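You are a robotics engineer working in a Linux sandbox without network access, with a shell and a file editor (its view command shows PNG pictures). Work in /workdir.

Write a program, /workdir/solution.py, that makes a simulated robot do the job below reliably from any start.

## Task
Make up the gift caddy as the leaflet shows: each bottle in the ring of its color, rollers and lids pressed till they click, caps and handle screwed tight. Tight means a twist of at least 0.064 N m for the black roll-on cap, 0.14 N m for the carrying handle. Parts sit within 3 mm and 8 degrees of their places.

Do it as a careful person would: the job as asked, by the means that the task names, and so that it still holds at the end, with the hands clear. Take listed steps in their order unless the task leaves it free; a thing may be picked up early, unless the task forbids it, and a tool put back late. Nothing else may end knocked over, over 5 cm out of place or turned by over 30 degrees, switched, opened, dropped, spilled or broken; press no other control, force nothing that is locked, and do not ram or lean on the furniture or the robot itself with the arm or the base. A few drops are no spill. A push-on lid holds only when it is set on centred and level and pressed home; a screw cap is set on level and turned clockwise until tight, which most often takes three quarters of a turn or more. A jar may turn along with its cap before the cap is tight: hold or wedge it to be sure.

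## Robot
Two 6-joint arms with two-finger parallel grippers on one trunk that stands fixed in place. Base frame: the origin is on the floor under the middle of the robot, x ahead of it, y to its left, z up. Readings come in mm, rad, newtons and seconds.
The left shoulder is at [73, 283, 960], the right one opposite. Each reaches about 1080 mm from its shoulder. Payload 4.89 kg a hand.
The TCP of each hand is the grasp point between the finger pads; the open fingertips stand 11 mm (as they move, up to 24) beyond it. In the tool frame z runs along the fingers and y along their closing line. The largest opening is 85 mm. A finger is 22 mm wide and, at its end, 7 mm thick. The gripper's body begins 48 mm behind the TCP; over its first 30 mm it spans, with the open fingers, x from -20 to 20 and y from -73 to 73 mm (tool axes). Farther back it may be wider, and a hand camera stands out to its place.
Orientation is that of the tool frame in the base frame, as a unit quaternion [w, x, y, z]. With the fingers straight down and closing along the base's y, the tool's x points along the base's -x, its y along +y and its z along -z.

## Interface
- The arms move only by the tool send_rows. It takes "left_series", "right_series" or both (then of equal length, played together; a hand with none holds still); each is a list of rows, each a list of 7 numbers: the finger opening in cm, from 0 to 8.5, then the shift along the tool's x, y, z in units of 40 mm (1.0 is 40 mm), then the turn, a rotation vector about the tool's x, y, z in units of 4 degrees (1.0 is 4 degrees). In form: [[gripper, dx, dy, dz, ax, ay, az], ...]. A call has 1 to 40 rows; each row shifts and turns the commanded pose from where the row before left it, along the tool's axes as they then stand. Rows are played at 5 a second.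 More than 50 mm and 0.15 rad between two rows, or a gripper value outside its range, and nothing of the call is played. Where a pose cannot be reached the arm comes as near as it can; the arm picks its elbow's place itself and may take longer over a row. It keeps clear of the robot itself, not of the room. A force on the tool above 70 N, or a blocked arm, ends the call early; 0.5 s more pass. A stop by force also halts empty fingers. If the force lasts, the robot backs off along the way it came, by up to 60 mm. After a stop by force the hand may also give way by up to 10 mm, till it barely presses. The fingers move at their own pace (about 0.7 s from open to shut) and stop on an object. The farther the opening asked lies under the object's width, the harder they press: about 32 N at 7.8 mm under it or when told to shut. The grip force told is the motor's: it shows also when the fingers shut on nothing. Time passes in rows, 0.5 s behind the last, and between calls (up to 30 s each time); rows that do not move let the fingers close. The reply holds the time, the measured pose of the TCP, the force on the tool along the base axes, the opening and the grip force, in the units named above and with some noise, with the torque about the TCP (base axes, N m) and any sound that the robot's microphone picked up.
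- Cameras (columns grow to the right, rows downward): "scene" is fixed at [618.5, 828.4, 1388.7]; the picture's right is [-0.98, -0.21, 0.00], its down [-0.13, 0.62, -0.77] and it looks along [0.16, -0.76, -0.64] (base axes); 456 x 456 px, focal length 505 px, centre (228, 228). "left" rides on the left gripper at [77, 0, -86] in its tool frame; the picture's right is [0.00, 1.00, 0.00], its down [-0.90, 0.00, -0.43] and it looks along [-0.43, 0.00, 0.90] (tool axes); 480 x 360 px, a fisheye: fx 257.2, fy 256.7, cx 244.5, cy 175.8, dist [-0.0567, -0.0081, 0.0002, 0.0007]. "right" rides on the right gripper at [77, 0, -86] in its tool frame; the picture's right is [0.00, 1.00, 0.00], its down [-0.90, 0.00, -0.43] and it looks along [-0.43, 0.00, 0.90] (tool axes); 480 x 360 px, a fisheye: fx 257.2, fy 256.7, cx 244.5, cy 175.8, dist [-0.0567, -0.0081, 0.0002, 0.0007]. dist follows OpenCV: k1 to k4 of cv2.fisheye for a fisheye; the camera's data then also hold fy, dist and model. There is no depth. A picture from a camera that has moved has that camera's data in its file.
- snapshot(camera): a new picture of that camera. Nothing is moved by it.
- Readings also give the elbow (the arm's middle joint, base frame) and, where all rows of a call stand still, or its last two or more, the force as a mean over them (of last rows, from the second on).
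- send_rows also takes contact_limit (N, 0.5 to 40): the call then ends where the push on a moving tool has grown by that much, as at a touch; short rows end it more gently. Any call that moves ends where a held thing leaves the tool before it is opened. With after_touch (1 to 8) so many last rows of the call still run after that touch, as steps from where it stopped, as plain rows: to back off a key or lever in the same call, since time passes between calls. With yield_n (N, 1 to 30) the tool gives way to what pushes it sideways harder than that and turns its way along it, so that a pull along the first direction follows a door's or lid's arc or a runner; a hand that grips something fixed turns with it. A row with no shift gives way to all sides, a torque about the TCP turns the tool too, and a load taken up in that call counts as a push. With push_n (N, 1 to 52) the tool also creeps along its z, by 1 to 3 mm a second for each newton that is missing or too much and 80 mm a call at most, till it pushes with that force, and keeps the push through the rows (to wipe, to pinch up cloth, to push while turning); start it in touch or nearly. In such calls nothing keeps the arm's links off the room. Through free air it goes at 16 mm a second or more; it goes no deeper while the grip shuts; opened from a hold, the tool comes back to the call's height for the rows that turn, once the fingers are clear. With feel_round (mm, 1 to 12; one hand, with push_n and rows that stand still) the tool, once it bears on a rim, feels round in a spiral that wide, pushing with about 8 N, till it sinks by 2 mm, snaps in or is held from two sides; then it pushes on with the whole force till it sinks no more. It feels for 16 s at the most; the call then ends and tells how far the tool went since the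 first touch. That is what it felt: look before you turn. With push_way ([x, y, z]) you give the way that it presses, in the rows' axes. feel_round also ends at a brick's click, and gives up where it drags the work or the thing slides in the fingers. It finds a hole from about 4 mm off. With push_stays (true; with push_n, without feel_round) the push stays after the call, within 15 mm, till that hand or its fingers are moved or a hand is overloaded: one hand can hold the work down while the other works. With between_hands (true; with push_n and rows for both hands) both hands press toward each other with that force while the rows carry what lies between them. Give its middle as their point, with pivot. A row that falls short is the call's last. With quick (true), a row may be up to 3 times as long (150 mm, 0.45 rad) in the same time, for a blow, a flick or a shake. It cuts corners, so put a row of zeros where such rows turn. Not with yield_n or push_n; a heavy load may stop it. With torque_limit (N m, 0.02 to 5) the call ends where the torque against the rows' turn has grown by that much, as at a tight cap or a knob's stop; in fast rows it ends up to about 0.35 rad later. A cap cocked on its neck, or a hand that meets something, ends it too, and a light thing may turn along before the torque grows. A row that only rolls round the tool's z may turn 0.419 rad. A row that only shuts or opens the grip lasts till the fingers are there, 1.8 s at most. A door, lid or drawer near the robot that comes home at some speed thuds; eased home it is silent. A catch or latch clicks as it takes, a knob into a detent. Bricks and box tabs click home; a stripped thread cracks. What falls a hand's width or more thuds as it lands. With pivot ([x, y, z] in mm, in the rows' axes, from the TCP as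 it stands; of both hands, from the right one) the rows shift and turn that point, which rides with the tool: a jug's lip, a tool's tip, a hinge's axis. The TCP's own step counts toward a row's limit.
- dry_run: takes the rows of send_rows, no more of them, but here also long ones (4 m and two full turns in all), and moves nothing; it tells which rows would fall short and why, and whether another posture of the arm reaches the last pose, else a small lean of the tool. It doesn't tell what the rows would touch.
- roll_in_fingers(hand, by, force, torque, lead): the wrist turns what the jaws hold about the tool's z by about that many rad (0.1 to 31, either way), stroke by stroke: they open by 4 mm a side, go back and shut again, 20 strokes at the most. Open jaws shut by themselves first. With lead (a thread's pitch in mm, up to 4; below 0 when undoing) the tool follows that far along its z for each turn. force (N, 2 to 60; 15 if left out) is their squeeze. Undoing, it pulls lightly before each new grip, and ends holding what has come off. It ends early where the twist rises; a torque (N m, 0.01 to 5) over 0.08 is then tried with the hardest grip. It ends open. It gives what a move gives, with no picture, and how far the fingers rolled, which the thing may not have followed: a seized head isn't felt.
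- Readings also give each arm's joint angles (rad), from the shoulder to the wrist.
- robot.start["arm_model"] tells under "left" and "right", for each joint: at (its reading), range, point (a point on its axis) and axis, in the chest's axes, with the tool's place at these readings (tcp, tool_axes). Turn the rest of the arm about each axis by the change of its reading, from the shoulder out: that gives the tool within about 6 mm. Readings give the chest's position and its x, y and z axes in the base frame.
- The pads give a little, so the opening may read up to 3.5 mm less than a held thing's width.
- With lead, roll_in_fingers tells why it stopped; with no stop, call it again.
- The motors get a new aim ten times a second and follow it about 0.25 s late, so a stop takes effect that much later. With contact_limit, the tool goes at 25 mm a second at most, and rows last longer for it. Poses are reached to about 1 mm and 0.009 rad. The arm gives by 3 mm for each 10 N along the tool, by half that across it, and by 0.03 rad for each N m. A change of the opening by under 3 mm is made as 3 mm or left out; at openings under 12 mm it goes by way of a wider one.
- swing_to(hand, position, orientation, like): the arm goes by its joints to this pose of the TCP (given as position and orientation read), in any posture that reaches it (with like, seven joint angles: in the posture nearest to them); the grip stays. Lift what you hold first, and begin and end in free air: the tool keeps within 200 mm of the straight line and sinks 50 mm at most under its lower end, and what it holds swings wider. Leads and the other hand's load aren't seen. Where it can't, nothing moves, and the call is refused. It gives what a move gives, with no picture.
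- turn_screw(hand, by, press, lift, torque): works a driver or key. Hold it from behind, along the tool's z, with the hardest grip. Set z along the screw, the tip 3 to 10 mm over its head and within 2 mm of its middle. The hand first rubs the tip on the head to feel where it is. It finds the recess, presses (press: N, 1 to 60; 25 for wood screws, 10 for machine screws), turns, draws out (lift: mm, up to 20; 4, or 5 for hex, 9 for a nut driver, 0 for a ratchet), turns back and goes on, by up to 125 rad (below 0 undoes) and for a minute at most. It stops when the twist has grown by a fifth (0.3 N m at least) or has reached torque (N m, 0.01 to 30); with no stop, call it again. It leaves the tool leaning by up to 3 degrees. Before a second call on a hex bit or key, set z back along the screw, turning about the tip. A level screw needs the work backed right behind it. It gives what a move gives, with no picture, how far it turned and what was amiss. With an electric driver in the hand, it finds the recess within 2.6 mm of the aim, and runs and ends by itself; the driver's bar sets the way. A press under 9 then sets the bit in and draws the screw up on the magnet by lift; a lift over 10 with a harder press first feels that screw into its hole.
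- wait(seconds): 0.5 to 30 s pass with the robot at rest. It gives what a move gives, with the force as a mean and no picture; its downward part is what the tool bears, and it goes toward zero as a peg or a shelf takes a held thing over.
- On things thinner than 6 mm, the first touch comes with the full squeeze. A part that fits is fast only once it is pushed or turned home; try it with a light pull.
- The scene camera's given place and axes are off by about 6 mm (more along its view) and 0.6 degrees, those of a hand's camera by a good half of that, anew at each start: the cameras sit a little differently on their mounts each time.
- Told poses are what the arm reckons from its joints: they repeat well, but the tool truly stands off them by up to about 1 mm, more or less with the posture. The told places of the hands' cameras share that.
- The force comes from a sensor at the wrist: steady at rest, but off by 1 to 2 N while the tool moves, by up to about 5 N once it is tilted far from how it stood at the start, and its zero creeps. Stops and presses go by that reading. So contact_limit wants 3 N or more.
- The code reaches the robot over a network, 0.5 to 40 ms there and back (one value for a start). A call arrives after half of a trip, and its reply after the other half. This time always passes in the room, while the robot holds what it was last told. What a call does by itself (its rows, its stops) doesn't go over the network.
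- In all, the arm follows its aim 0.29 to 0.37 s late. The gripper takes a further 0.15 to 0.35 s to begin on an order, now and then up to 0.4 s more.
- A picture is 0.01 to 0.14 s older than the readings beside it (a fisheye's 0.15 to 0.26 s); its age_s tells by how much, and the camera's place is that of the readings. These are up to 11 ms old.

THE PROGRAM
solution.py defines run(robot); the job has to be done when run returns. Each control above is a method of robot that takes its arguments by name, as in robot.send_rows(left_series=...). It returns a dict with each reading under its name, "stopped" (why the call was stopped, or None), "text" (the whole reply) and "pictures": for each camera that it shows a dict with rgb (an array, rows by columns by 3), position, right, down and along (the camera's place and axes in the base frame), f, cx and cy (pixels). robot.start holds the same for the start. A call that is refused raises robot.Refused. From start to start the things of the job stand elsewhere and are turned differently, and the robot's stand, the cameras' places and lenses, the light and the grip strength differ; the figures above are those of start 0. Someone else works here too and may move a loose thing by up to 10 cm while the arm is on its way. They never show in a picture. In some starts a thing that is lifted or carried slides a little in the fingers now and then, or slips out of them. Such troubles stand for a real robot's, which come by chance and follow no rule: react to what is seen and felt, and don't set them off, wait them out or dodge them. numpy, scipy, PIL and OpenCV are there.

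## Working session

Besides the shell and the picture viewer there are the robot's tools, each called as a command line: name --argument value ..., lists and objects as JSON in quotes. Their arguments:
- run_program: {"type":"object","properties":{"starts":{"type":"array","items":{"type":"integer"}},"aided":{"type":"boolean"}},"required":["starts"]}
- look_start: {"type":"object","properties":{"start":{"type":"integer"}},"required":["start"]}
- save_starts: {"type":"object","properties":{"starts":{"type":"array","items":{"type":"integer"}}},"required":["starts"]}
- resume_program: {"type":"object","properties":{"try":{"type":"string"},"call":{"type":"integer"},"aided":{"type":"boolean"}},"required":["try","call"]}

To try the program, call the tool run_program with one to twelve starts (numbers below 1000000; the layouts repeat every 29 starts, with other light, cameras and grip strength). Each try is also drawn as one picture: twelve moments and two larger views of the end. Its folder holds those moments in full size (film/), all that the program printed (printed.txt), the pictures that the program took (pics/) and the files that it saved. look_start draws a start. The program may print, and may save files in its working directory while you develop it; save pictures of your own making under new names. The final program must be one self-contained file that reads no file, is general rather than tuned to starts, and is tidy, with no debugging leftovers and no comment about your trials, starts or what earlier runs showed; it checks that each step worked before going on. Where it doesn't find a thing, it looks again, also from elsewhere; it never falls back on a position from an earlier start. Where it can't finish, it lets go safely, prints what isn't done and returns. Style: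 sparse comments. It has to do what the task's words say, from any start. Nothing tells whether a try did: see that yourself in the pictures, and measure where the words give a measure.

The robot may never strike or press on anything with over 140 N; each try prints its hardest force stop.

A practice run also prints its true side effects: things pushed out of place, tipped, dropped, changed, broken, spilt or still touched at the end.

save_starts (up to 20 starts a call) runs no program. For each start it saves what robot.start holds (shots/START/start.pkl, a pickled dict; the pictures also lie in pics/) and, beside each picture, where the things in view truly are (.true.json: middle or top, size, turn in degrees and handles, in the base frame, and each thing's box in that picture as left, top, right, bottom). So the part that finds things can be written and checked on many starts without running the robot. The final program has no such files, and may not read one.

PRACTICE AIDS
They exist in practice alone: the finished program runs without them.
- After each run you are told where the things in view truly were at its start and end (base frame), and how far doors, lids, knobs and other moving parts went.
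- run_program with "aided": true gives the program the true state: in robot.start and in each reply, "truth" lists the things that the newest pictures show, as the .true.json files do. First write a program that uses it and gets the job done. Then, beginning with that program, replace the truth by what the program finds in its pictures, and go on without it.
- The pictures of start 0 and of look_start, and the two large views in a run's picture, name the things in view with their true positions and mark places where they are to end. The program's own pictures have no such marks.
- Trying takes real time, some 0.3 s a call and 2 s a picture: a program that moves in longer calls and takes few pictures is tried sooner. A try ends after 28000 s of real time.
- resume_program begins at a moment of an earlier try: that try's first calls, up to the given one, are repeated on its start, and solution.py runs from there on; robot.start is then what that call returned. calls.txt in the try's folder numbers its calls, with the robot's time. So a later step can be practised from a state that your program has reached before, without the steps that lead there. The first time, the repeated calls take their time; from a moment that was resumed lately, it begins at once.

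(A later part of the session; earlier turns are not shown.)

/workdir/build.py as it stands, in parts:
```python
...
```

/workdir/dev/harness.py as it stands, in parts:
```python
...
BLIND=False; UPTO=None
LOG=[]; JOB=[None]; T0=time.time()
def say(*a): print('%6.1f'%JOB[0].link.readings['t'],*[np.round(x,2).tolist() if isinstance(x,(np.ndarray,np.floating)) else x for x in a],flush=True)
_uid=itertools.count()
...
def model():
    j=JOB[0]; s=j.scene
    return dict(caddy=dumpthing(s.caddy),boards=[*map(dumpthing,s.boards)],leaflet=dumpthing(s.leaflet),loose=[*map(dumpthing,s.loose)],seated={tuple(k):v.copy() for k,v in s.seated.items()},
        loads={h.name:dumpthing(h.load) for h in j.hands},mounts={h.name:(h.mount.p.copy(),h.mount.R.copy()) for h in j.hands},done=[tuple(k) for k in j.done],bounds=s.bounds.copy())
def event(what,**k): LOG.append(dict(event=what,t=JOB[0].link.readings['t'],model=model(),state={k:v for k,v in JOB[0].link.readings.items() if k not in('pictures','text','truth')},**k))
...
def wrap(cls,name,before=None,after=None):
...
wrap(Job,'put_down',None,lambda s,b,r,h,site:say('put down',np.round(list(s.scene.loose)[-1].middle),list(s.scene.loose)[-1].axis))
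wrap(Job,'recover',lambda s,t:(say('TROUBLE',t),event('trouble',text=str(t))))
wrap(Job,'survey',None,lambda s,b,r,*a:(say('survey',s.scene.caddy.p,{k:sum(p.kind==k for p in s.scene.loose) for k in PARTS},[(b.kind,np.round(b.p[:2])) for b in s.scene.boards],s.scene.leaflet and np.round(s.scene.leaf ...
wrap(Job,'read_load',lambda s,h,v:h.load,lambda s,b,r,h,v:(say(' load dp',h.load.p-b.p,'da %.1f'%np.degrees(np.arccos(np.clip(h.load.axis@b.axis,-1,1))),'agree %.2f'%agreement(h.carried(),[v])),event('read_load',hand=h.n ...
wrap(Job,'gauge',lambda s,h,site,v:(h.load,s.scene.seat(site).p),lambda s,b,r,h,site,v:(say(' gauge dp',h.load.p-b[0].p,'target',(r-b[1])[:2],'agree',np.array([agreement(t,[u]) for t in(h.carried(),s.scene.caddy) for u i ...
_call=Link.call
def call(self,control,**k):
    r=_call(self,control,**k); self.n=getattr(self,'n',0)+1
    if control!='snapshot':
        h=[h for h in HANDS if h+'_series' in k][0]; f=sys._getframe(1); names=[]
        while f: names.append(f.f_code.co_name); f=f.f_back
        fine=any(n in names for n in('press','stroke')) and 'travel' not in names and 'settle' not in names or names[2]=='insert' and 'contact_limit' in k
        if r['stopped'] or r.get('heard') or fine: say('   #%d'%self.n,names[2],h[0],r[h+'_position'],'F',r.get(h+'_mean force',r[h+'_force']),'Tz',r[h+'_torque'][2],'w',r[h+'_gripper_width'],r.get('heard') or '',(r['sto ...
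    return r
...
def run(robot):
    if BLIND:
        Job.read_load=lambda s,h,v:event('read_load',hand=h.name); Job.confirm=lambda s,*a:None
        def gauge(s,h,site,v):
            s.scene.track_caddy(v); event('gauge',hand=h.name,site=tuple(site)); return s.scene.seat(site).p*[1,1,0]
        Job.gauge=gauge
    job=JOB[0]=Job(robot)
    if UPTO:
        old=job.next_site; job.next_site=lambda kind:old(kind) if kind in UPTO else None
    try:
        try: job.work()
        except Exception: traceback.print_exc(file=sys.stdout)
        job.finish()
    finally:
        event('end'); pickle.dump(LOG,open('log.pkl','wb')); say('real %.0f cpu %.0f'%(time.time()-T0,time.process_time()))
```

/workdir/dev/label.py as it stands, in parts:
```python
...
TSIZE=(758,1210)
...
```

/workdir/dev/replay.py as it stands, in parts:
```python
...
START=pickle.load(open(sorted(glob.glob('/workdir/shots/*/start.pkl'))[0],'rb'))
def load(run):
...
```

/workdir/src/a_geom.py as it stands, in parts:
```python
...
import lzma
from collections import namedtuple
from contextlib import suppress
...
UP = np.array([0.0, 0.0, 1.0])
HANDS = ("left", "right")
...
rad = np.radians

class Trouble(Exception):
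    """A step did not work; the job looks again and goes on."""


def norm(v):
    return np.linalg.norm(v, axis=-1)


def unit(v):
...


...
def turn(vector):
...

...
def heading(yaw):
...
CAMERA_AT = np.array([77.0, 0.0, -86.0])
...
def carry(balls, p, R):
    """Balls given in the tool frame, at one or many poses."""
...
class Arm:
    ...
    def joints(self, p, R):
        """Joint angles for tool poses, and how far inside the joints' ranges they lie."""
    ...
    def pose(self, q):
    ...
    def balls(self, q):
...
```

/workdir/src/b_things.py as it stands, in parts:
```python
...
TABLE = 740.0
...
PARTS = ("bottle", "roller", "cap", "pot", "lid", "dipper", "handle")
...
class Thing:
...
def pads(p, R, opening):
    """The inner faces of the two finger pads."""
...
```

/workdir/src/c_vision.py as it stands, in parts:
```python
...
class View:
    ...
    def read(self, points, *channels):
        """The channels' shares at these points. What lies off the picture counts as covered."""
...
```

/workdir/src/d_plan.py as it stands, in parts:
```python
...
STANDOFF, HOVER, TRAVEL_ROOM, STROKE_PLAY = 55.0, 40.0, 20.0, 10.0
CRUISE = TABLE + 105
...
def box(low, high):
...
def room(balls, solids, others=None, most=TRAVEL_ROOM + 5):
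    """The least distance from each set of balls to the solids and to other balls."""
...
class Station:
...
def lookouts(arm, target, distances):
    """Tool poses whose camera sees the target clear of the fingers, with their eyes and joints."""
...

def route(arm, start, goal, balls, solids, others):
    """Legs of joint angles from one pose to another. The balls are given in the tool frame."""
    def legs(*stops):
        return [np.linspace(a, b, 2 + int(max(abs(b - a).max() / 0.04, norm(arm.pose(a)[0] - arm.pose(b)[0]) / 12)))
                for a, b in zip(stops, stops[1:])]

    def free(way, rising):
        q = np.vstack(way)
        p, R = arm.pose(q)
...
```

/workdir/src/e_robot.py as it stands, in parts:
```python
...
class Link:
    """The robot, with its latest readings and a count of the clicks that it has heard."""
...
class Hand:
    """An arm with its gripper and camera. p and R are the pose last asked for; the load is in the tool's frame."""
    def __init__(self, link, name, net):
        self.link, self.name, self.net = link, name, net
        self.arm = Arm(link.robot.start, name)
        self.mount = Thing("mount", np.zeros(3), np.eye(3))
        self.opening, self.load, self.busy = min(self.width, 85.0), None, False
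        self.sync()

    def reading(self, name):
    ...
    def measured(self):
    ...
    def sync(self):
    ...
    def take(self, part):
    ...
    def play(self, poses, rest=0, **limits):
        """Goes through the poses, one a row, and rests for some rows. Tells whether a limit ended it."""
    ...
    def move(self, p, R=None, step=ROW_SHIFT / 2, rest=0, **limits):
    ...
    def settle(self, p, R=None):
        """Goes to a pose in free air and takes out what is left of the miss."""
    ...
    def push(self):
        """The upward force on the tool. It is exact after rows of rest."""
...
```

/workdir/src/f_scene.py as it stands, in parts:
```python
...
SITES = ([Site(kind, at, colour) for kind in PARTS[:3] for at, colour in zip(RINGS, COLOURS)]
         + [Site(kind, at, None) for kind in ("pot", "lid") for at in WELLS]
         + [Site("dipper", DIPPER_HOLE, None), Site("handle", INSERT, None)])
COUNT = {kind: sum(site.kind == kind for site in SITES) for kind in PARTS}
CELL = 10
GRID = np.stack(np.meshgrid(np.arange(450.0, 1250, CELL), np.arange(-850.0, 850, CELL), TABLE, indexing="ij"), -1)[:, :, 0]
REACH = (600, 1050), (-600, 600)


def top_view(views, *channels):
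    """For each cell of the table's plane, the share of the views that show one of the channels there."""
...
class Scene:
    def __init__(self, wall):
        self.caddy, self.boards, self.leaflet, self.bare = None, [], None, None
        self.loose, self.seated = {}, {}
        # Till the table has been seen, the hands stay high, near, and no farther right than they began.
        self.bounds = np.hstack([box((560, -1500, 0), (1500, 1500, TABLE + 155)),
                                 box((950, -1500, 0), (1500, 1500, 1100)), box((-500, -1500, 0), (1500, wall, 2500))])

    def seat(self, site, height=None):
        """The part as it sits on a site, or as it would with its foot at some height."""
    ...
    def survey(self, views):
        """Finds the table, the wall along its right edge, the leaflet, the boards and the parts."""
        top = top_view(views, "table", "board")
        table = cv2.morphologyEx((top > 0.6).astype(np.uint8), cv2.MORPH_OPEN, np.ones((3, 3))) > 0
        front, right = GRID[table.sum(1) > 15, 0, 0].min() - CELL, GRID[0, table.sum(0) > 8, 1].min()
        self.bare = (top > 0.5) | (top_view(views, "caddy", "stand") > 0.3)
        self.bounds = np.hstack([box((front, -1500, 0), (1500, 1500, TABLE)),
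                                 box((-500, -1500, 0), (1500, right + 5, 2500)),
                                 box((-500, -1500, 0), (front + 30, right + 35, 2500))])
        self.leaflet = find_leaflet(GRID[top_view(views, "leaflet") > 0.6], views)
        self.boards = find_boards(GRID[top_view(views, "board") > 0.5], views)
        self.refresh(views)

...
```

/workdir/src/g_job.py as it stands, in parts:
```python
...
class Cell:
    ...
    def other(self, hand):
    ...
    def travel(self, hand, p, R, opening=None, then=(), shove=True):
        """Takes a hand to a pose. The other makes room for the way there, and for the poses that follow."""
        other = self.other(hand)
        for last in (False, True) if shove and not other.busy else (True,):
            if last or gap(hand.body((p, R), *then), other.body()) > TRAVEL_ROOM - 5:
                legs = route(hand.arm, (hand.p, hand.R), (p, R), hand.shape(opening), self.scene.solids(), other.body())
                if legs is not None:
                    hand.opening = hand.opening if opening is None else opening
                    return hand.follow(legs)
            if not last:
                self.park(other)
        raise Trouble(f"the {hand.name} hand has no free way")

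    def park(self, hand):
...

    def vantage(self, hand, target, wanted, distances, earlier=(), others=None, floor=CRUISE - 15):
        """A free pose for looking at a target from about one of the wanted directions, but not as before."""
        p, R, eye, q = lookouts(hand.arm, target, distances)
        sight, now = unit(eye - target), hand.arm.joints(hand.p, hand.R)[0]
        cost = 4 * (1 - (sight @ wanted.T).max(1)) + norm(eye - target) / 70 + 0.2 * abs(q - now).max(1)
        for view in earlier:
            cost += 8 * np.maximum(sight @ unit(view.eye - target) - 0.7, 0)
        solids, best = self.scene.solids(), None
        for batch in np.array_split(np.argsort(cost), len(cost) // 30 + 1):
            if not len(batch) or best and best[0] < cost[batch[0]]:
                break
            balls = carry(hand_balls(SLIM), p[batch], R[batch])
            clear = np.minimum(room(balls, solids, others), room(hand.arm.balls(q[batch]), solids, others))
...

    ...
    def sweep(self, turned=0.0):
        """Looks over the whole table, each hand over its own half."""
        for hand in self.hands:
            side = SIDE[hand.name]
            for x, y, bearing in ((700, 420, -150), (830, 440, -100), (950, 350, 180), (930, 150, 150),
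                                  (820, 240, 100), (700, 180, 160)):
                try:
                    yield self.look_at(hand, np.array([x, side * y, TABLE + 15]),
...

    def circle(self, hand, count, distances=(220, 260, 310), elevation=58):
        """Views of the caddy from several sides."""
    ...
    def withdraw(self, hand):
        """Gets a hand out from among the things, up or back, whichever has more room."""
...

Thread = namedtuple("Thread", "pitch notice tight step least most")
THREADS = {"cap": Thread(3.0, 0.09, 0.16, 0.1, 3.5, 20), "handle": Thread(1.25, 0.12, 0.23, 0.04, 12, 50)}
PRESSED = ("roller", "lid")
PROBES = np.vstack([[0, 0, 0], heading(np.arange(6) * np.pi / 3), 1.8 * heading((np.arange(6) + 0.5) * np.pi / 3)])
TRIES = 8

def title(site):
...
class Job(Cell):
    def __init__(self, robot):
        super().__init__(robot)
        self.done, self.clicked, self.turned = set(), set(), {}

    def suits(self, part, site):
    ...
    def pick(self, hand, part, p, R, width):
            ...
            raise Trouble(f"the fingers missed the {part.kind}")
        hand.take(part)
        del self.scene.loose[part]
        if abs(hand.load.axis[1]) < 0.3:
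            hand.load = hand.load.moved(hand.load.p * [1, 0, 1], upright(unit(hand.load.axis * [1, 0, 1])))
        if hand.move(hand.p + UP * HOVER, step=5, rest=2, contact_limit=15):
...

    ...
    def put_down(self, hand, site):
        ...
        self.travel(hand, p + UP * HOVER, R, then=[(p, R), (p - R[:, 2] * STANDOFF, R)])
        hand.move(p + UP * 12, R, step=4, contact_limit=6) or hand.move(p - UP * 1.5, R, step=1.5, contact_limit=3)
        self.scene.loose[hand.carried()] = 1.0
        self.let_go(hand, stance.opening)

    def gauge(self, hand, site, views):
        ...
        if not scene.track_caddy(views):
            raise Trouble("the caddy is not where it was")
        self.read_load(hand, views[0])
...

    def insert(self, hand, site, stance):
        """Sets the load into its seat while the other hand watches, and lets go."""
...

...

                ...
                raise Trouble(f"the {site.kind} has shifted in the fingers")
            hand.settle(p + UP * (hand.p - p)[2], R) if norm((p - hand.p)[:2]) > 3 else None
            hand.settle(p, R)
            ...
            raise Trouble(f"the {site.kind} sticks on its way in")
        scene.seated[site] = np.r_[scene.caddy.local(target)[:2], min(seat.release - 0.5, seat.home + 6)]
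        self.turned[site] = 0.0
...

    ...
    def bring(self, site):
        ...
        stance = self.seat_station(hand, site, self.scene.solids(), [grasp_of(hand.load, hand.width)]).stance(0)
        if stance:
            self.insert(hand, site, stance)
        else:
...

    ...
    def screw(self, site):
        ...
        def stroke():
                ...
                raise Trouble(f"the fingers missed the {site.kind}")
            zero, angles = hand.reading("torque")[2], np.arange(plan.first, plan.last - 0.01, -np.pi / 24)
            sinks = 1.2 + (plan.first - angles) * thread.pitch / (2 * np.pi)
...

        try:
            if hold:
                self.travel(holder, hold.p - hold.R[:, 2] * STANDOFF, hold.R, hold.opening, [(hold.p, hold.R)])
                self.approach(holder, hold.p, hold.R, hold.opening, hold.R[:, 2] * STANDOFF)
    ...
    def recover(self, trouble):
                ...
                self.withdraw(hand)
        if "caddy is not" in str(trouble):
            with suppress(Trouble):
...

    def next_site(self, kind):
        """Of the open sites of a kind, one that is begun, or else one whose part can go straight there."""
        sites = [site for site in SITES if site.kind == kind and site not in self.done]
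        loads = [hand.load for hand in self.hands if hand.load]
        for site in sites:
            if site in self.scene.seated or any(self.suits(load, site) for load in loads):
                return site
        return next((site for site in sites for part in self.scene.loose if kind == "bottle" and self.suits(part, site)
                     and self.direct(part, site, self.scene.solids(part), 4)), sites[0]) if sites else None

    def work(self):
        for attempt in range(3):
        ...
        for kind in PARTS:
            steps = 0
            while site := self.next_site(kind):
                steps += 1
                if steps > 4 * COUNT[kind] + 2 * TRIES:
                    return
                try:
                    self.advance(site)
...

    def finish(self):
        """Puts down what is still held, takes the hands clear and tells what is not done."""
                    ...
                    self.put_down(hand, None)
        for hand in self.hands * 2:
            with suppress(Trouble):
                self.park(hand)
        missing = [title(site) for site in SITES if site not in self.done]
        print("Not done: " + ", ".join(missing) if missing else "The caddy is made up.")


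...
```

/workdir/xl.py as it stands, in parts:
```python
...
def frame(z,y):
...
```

View /workdir/v/a.png

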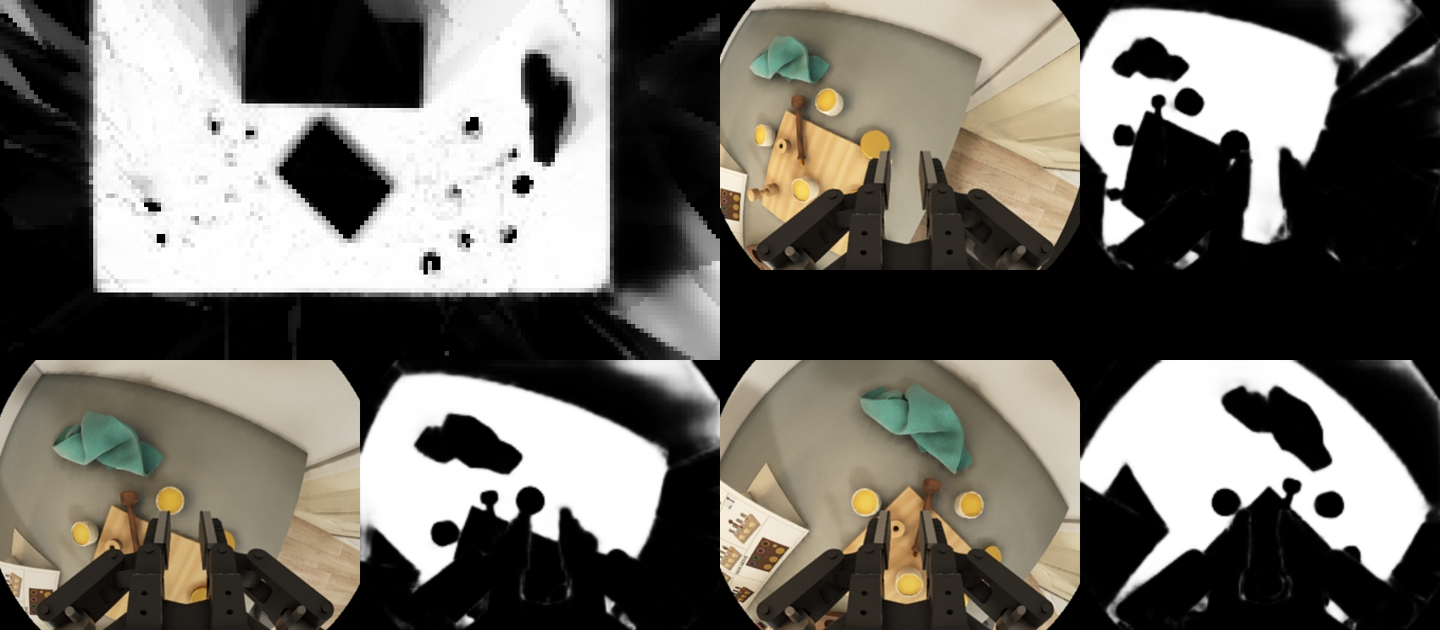

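```bash
cd /workdir && python - <<'E'
import re
def sub(f,a,b,n=1):
    s=open(f).read(); assert s.count(a)>=1,(f,a); open(f,'w').write(s.replace(a,b) if n==0 else s.replace(a,b,n))
def cut(f,a,b,new):
    s=open(f).read(); i=s.index(a); j=s.index(b,i) if b else len(s); open(f,'w').write(s[:i]+new+s[j:])
open('dev/edit.py','w').write('''def sub(f,a,b):
    f='/workdir/'+f; s=open(f).read(); assert s.count(a)==1,(f,s.count(a),a); open(f,'w').write(s.replace(a,b))
def cut(f,a,b,new):
    f='/workdir/'+f; s=open(f).read(); assert s.count(a)==1,(f,s.count(a),a); i=s.index(a); j=s.index(b,i) if b else len(s); open(f,'w').write(s[:i]+new+s[j:])
''')
cut('src/d_plan.py','def route(',None,'''def legs(arm, stops):
    return [np.linspace(a, b, 2 + int(max(abs(b - a).max() / 0.04, norm(arm.pose(a)[0] - arm.pose(b)[0]) / 12)))
            for a, b in zip(stops, stops[1:]) if abs(b - a).max() > 1e-4]


def route(arm, start, goal, balls, solids, others):
    """Legs of joint angles from one pose to another. The balls are given in the tool frame."""
    def measure(q):
        p, R = arm.pose(q)
        hand, (solved, margin) = carry(balls, p, R), arm.joints(p, R)
        clear = np.minimum(room(hand, solids, others), room(arm.balls(q), solids, others))
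        return p, (hand[..., 2] - hand[..., 3]).min(1), clear, margin - abs(solved - q).max(1)

    def free(stops, rising=0.0):
        """Whether a way keeps its distance. Near its ends it may be as low and as close as they are."""
        p, lowest, clear, margin = measure(np.vstack([stops[0], *legs(arm, stops)]))
        away = p[:, None] - ends
        floor = (end_lowest + 3 * rising * (norm(away[..., :2]) - 15) - 3).min(1)
        need = (end_clear + rising * norm(away) - 1).min(1)
        return (margin.min() > min(0, *end_margin) - 1e-4 and (lowest >= np.minimum(floor, CRUISE)).all()
                and (clear >= np.minimum(need, TRAVEL_ROOM)).all())

    def raised(p, R, level):
        places = np.r_[p[:2], level] + unit((arm.base - p) * [1, 1, 0]) * np.arange(0, 120, 10)[:, None]
        q, margin = arm.joints(places, np.tile(R, (len(places), 1, 1)))
        return q[(margin > 0.02).argmax()]

    first, last = arm.joints(*start)[0], arm.joints(*goal)[0]
    ends, end_lowest, end_clear, end_margin = measure(np.array([first, last]))
    tries = [()]
    for level in ends[:, 2].max() + np.array([0, 30, 60, 100, 150, 210]):
        a, b = raised(*start, level), raised(*goal, level)
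        tries += [(a,), (b,), (a, b)]
    for rising, vias in itertools.product((0.25, 0), tries):
        if free([first, *vias, last], rising):
            return legs(arm, [first, *vias, last])
    stops = detour(first, last, free)
    return stops and legs(arm, stops)


def detour(first, last, free):
    """Grows a tree of free steps from either end till the two meet."""
    trees, random = ([[first]], [[last]]), np.random.default_rng()
    for i in range(500):
        aim = first + (last - first) * random.random(6) + random.normal([0, -0.3, 0.3, 0, 0, 0], 0.6)
        path = min(trees[i % 2], key=lambda path: norm(path[-1] - aim))
        path = path + [path[-1] + unit(aim - path[-1]) * random.uniform(0.1, 0.6)]
        if free(path[-2:]):
            trees[i % 2].append(path)
            back = min(trees[1 - i % 2], key=lambda back: norm(back[-1] - path[-1]))
            if free([path[-1], back[-1]]):
                stops = back + path[::-1] if i % 2 else path + back[::-1]
                for k in range(len(stops) - 2, 0, -1):
                    if free([stops[k - 1], stops[k + 1]]):
                        del stops[k]
                return stops
    return None
''')
sub('src/f_scene.py','''        table = cv2.morphologyEx((top > 0.6).astype(np.uint8), cv2.MORPH_OPEN, np.ones((3, 3))) > 0
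        front, right = GRID[table.sum(1) > 15, 0, 0].min() - CELL, GRID[0, table.sum(0) > 8, 1].min()
        self.bare = (top > 0.5) | (top_view(views, "caddy", "stand") > 0.3)
        self.bounds = np.hstack([box((front, -1500, 0), (1500, 1500, TABLE)),
''','''        x, y = GRID[:, 0, 0], GRID[0, :, 1]
        front = x[(top[:, abs(y) < 500].mean(1) > 0.5).argmax()] - CELL
        beside = y[top[(x > front + CELL) & (x < front + 250)].mean(0) < 0.4]
        right, left = beside[beside < -400].max(initial=y[0]) + CELL, beside[beside > 400].min(initial=y[-1])
        self.bare = (top > 0.5) | (top_view(views, "caddy", "stand") > 0.3)
        self.bare &= (x[:, None] > front) & (y >= right) & (y < left)
        self.bounds = np.hstack([TRUNK, box((front, -1500, 0), (1500, 1500, TABLE)),
''')
sub('src/f_scene.py','''np.hstack([box((560, -1500, 0), (1500, 1500, TABLE + 155)),''','''np.hstack([TRUNK, box((560, -1500, 0), (1500, 1500, TABLE + 155)),''')
sub('src/f_scene.py','''REACH = (600, 1050), (-600, 600)
''','''REACH = (600, 1050), (-600, 600)
TRUNK = box((-500, -200, 0), (230, 200, 1700))
''')
sub('src/a_geom.py','''class Trouble(Exception):
    """A step did not work; the job looks again and goes on."""
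''','''class Trouble(Exception):
    """A step did not work; the job looks again and goes on."""


class CaddyMoved(Trouble):
    def __str__(self):
        return "the caddy is not where it was"
''')
sub('src/a_geom.py','from collections import namedtuple','from collections import Counter, namedtuple')
sub('src/g_job.py','raise Trouble("the caddy is not where it was")','raise CaddyMoved',0)
sub('src/g_job.py','if "caddy is not" in str(trouble):','if isinstance(trouble, CaddyMoved):')
sub('src/g_job.py','''            if not last:
                self.park(other)
        raise''','''            if not last:
                self.park_all(other, hand)
        raise''')
sub('src/g_job.py','''    def vantage(self''','''    def park_all(self, hand, blocker):
        """Parks a hand, and before it the other if that is in the way."""
        try:
            self.park(hand)
        except Trouble:
            self.park(blocker)
            self.park(hand)

    def vantage(self''')
sub('src/g_job.py','''        for hand in self.hands:
            first = Hand(Link(self.link.robot), hand.name, hand.net)
            view = hand.view(pictures[hand.name])
            for pad in pads(first.p, first.R, first.width):
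''','''        for hand in self.hands:
            view = hand.view(pictures[hand.name])
            for pad in hand.first_pads:
''')
sub('src/e_robot.py','''        self.opening, self.load, self.busy = min(self.width, 85.0), None, False
        self.sync()
''','''        self.opening, self.load, self.misses, self.busy = min(self.width, 85.0), None, 0, False
        self.sync()
        self.first_pads = pads(self.p, self.R, self.width)
''')
sub('src/g_job.py','''        hand.take(part)
        del self.scene.loose[part]
''','''        hand.take(part)
        hand.misses = 0
        del self.scene.loose[part]
''')
sub('src/g_job.py','''        hand.move(p + UP * 12, R, step=4, contact_limit=6) or hand.move(p - UP * 1.5, R, step=1.5, contact_limit=3)
''','''        if not hand.move(p + UP * 3, R, step=3, rest=2, contact_limit=6):
            free = hand.push()
            while hand.push() < free + 1 and hand.p[2] > p[2] - 4:
                hand.move(hand.p - UP * 1.5, rest=3)
''')
cut('src/g_job.py','''            hand.settle(p + UP * (hand.p - p)[2], R) if''','''        scene.seated[site] = np.r_''','''            if norm((p - hand.p)[:2]) > 3:
                hand.settle(p + UP * (hand.p - p)[2], R)
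            hand.settle(p, R)
        hand.misses += 1
        clicks = self.link.clicks
        if not any(self.probe(hand, p + aside, R, seat.mouth + 2 - seat.release) for aside in PROBES):
            raise Trouble(f"the {site.kind} does not find its seat")
''')
sub('src/g_job.py','''    def insert(self, hand, site, stance):''','''    def probe(self, hand, p, R, depth):
        """Lowers the load from just over its seat. If it meets a rim, it comes back up."""
        hand.move(p, R, rest=2)
        free = hand.push()
        if not hand.move(p - UP * 4.5, R, step=1.5, rest=3, contact_limit=22) and hand.push() < free + 2.5:
            hand.move(p - UP * depth, R, step=2, rest=2, contact_limit=7)
            if hand.measured()[0][2] < p[2] - depth + 3:
                return True
        hand.move(p, R, step=5)
        return False

    def insert(self, hand, site, stance):''')
sub('src/g_job.py','''        if stance:
            self.insert(hand, site, stance)''','''        if stance and hand.misses < 2:
            self.insert(hand, site, stance)''')
sub('src/g_job.py','''PROBES = np.vstack([[0, 0, 0], heading(np.arange(6) * np.pi / 3), 1.8 * heading((np.arange(6) + 0.5) * np.pi / 3)])''',
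'''PROBES = np.vstack([[0, 0, 0], 0.9 * heading(np.arange(4) * np.pi / 2), 1.7 * heading((np.arange(6) + 0.5) * np.pi / 3)])''')
sub('src/g_job.py','''Thread = namedtuple("Thread", "pitch notice tight step least most")
THREADS = {"cap": Thread(3.0, 0.09, 0.16, 0.1, 3.5, 20), "handle": Thread(1.25, 0.12, 0.23, 0.04, 12, 50)}''',
'''# The pitch, how far the hand bears down, the twist (N m) taken as tight, and the least and most turn till then.
Thread = namedtuple("Thread", "pitch bearing tight least most")
THREADS = {"cap": Thread(3.0, 1.2, 0.15, 3.5, 20), "handle": Thread(1.25, 2.5, 0.23, 16, 50)}''')
cut('src/g_job.py','''            zero, angles = hand.reading("torque")''','''        try:
            if hold:''','''            zero, angle = hand.reading("torque")[2], plan.first
            while angle > plan.last + 0.01:
                rows = 6 if self.turned[site] + plan.first - angle < thread.least else 2
                angles = np.maximum(angle - np.arange(1, rows + 1) * np.pi / 24, plan.last)
                hand.play([*map(pose, angles, thread.bearing + (plan.first - angles) * thread.pitch / (2 * np.pi))])
                angle = angles[-1]
                if hand.reading("torque")[2] - zero > thread.tight:
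                    hand.play([(hand.p, hand.R)])
                    if hand.reading("torque")[2] - zero > thread.tight:
                        return angle, True
            return angle, False

''')
sub('src/g_job.py','''self.done, self.clicked, self.turned = set(), set(), {}''','''self.done, self.clicked, self.turned, self.steps = set(), set(), {}, Counter()''')
sub('src/g_job.py','TRIES = 8','STEPS = 14')
cut('src/g_job.py','    def next_site(self, kind):','    def work(self):','''    def next_site(self, kind):
        """Of the open sites of a kind, one that is begun, or else the one that has been tried least."""
        sites = [site for i, site in enumerate(SITES) if site.kind == kind and site not in self.done
                 and self.steps[site] < STEPS and all(other in self.done for other in SITES[:i] if other.at == site.at)]
        begun = [site for site in sites if site in self.scene.seated
                 or any(hand.load and self.suits(hand.load, site) for hand in self.hands)]
        return min(begun or sites, key=lambda site: self.steps[site] // 3, default=None)

''')
sub('src/g_job.py','''            steps = 0
            while site := self.next_site(kind):
                steps += 1
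                if steps > 4 * COUNT[kind] + 2 * TRIES:
                    return
''','''            while site := self.next_site(kind):
                self.steps[site] += 1
''')
sub('src/g_job.py','''        for hand in self.hands * 2:
            with suppress(Trouble):
                self.park(hand)
''','''        for hand in self.hands:
            with suppress(Trouble):
                self.park_all(hand, self.other(hand))
''')
# harness
sub('dev/harness.py',"for x in a],flush=True)","for x in a],flush=True,file=OUT)")
sub('dev/harness.py',"LOG=[]; JOB","OUT=open('log.txt','w'); LOG=[]; JOB")
sub('dev/harness.py',"bounds=s.bounds.copy())","bounds=s.bounds,bare=s.bare)")
sub('dev/harness.py',"wrap(Job,'recover',lambda s,t:(say('TROUBLE',t),event('trouble',text=str(t))))","wrap(Job,'recover',lambda s,t:(say('TROUBLE',t),event('trouble',text=str(t))))\n_print=print\ndef print(*a,**k):\n    if 'file' in k or 'trying again' not in str(a[0]): _print(*a,**k)")
sub('dev/harness.py',"fine=any(n in names for n in('press','stroke')) and 'travel' not in names and 'settle' not in names or names[2]=='insert' and 'contact_limit' in k",
 "fine=any(n in names for n in('press','stroke')) and 'travel' not in names and 'settle' not in names and (abs(r[h+'_torque'][2])>.07 or 'press' in names) or names[2] in('probe','put_down') and 'travel' not in names")
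sub('dev/harness.py',"s.scene.bounds['p'][1,1]+s.scene.bounds['half'][1,1]","s.scene.bounds['p'][2,1]+s.scene.bounds['half'][2,1],s.scene.bounds['p'][1,0]-s.scene.bounds['half'][1,0]")
sub('dev/harness.py',"        event('end');","        _print([e['text'] for e in LOG if e['event']=='trouble'][:6].__repr__()[:300]); event('end');")
E
cat > dev/fake.py <<'E'
# kinematic dry run of the whole job on the clean layouts
import sys,time,pickle,traceback,lib
from lib import *
from label import TSIZE
from replay import START
class Fake:
    class Refused(Exception): pass
    def __init__(s):
        s.start=dict(START); s.st={k:v for k,v in START.items() if k!='pictures'}; s.n=0; s.t=0; s.held={h:0 for h in HANDS}; s.f=0
    def send_rows(s,left_series=None,right_series=None,**k):
        h='left' if left_series else 'right'; rows=left_series or right_series; assert len(rows)<=40
        p=np.array(s.st[h+'_position']); R=Rotation.from_quat(s.st[h+'_orientation'],scalar_first=True).as_matrix()
        names=[f.name for f in traceback.extract_stack()]
        for r in rows:
            q=3 if k.get('quick') else 1
            assert norm(np.array(r[1:4]))*40<=50*q and norm(np.array(r[4:]))*rad(4)<=.15*q,(r,names)
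            p=p+R@np.array(r[1:4])*40; R=R@turn(np.array(r[4:])*rad(4))
        w=rows[-1][0]*10; hand=JOB.hands[h=='right']
        m=hand.arm.joints(p,R)[1]
        if m<-.02: print('   margin',round(float(m),2),h,names[-6:-1])
        if 'grip' in names: s.held[h]=w+8 if w<s.st[h+'_gripper_width']-4 and not s.held[h] else 0
        heard=''
        if names[-5]=='press' and len(rows)<=5: s.f+=5; heard='snap'*(s.f==15); p=np.array(s.st[h+'_position'])-UP*(s.f<15)*2; hand.p=p
        else: s.f=0
        s.st.update({h+'_position':p,h+'_orientation':Rotation.from_matrix(R).as_quat(scalar_first=True),h+'_gripper_width':s.held[h] or w,h+'_grasp_force':35*bool(s.held[h]),h+'_mean force':[0,0,s.f],
          h+'_torque':[0,0,.3*('stroke' in names and 'grip' not in names and max(v for k,v in JOB.turned.items() if k not in JOB.done and k.kind in THREADS)>1)],'stopped':None,'heard':heard})
        s.n+=1; s.t+=len(rows)*.2+.5; return s.st
lib.WEIGHTS=''; lib.unpack=lambda t:None
class V:
    def __init__(s,h): s.eye=h.p+h.R@CAMERA_AT
Hand.look=lambda s:V(s)
lib.fit=lambda t,*a,**k:t; lib.support=lambda *a:(10,10); lib.rested=lambda t,v:t
Scene.refresh=lambda *a:None; Scene.examine=lambda s,p,v:p; Scene.track_caddy=lambda *a:True
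Job.read_load=lambda *a:None; Job.confirm=lambda *a:None; Job.gauge=lambda s,h,site,v:s.scene.seat(site).p*[1,1,0]
def setup(start):
    global JOB
    F=pickle.load(open(f'/workdir/dev/fits/{start}.pkl','rb')); T=[Thing(*a) for a in F['things']]; tb=F['table']
    JOB=j=Job(Fake()); s=j.scene
    def survey(turned=0):
        list(j.sweep()); s.caddy=[t for t in T if t.kind=='caddy'][0]; [j.circle(h,3) for h in j.hands[::-1]]
        s.boards=[t for t in T if 'board' in t.kind]; s.leaflet=[t for t in T if t.kind=='leaflet'][0]; s.loose={t:1. for t in T if t.kind in PARTS}
        s.bounds=np.hstack([TRUNK,box((tb[0]-5,-1500,0),(1500,1500,TABLE)),box((-500,-1500,0),(1500,tb[1]+10,2500)),box((-500,-1500,0),(tb[0]+25,tb[1]+40,2500))])
        x,y=GRID[...,0],GRID[...,1]; s.bare=(x>tb[0])&(y>tb[1])&(y<tb[1]+TSIZE[1])&~((x>tb[0]+270)&(y<tb[1]+200))
    j.survey=survey; return j
_pd=Job.put_down; PD=[]
def pd(s,h,site): PD.append(h.load.kind); return _pd(s,h,site)
Job.put_down=pd
_rc=Job.recover; TR=[]
def rc(s,t): TR.append((title(CUR[0]),str(t),[f.name for f in traceback.extract_tb(t.__traceback__)][2:])); [s.withdraw(h) for h in s.hands]
Job.recover=rc
_ad=Job.advance; CUR=[None]
def ad(s,site): CUR[0]=site; return _ad(s,site)
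Job.advance=ad
_dt=lib.detour; DT=[]
def dt(*a): r=_dt(*a); DT.append(bool(r)); return r
lib.detour=dt
if __name__=='__main__':
    for st in sys.argv[1:]:
        t=time.time(); PD.clear(); TR.clear(); DT.clear(); j=setup(int(st)); j.work(); j.finish()
        print(st,'calls',j.link.robot.n,'sim %.0f cpu %.0f'%(j.link.robot.t,time.time()-t),'layovers',PD,'detours',sum(DT),len(DT)-sum(DT),flush=True)
        for k,c in Counter(map(str,TR)).items(): print('    ',c,k)
E
cd dev; export OPENBLAS_NUM_THREADS=1; python -c "
import pickle; F=pickle.load(open('fits/59.pkl','rb')); print(F.keys())"; timeout 500 python fake.py 59
```

```text
dict_keys(['M', 'things', 'table', 'src'])
Not done: pot, pot, pot, lid, lid, lid
59 calls 594 sim 1283 cpu 71 layovers ['bottle', 'bottle', 'bottle', 'roller', 'roller', 'pot', 'handle'] detours 18 0
     42 ('pot', 'the left hand has no place to look from', ['advance', 'bring', 'insert', 'look_at', 'vantage'])
```

```bash
cd /workdir/dev && export OPENBLAS_NUM_THREADS=1 && python - <<'E'
from edit import *
sub('src/g_job.py','p, R, eye, q = lookouts(hand.arm, target, distances)','p, R, eye, q = lookouts(hand.arm, target, [*distances, 1.25 * max(distances), 1.6 * max(distances)])')
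sub('dev/fake.py',"def dt(*a): r=_dt(*a); DT.append(bool(r)); return r","def dt(*a):\n    r=_dt(*a); DT.append(bool(r))\n    if os.environ.get('V'): print([f.name for f in traceback.extract_stack()][3:-2],r and len(r),a[0].round(1),a[1].round(1))\n    return r")
sub('dev/fake.py',"import sys,time","import os,sys,time")
E
V=1 timeout 500 python fake.py 59
```

```text
['sweep', 'look_at', 'travel'] 4 [0.3 0.1 1.6 1.7 1.6 0.3] [ 0.1  0.6  1.2  1.6  2.  -1. ]
['sweep', 'look_at', 'travel'] 3 [ 0.1  0.8  1.1  2.3  2.  -2.3] [ 0.   0.8  1.1  2.   1.4 -0.7]
['circle', 'look_at', 'travel'] 3 [-0.1  0.3  1.7  2.1  1.3 -1.2] [ 0.2  0.8  0.9  1.8  1.3 -1.3]
['advance', 'bring', 'insert', 'travel', 'park_all', 'park', 'travel'] 3 [ 0.3  0.8  1.3  2.6  1.3 -0.4] [-0.1 -0.2  1.9  1.8  1.6 -0.1]
['advance', 'bring', 'insert', 'look_at', 'travel'] 3 [-0.1 -0.2  1.9  1.8  1.6 -0.1] [0.2 0.8 2.  3.8 1.  2.8]
['advance', 'press', 'travel', 'park_all', 'park', 'travel'] 3 [ 0.2  0.7  1.7  3.1  1.1 -0.5] [-0.1 -0.2  1.9  1.8  1.6 -0.1]
['advance', 'bring', 'fetch', 'look_at', 'travel', 'park_all', 'park', 'travel'] 3 [0.4 1.1 0.6 1.7 1.6 0.1] [-0.1 -0.2  1.9  1.8  1.6 -0.1]
['advance', 'bring', 'insert', 'look_at', 'travel'] 3 [-0.1 -0.2  1.9  1.8  1.6 -0.1] [ 0.3  0.8  1.4  2.9  1.2 -0.4]
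['advance', 'press', 'travel', 'park_all', 'park', 'travel'] 3 [ 0.3  0.8  1.4  2.9  1.2 -0.4] [-0.1 -0.2  1.9  1.8  1.6 -0.1]
['advance', 'bring', 'insert', 'look_at', 'travel'] 4 [-0.1 -0.2  1.9  1.8  1.6 -0.1] [ 0.4  0.9  2.1  4.3  1.5 -0. ]
['advance', 'bring', 'insert', 'travel', 'park_all', 'park', 'travel'] 4 [0.4 0.9 0.9 1.8 1.6 1.2] [-0.1 -0.2  1.9  1.8  1.6 -0.1]
['advance', 'bring', 'insert', 'look_at', 'travel'] 3 [-0.1 -0.2  1.9  1.8  1.6 -0.1] [ 0.2  0.7  1.8  3.5  1.  -0.4]
['advance', 'bring', 'insert', 'travel', 'park_all', 'park', 'travel'] 3 [ 0.4  1.1  0.6  1.7  1.6 -1.7] [-0.1 -0.2  1.9  1.8  1.6 -0.1]
['advance', 'bring', 'insert', 'look_at', 'travel'] 3 [-0.1 -0.2  1.9  1.8  1.6 -0.1] [ 0.2  0.9  1.5  3.4  1.1 -0.3]
['advance', 'bring', 'insert', 'look_at', 'travel'] 3 [-0.   1.   1.3  2.8  0.5 -1.1] [ 0.3  0.8  2.   3.8  1.1 -0.3]
['advance', 'bring', 'insert', 'travel', 'park_all', 'park', 'travel'] 3 [ 0.2  0.9  0.8  1.6  1.1 -1.8] [-0.1 -0.2  1.9  1.8  1.6 -0.1]
['park', 'travel'] 3 [0.4 1.  0.5 1.6 1.6 1.8] [-0.1 -0.2  1.9  1.8  1.6 -0.1]
The caddy is made up.
59 calls 597 sim 1285 cpu 62 layovers ['bottle', 'bottle', 'bottle', 'roller', 'roller'] detours 17 0
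```

```bash
cd /workdir && python build.py dev/net2.pkl dev/harness.py "BLIND=True" && cd dev && export OPENBLAS_NUM_THREADS=1 && (nohup python fake.py $(seq 58 85) > fake.out 2>&1 &)
```

```text
237717
```

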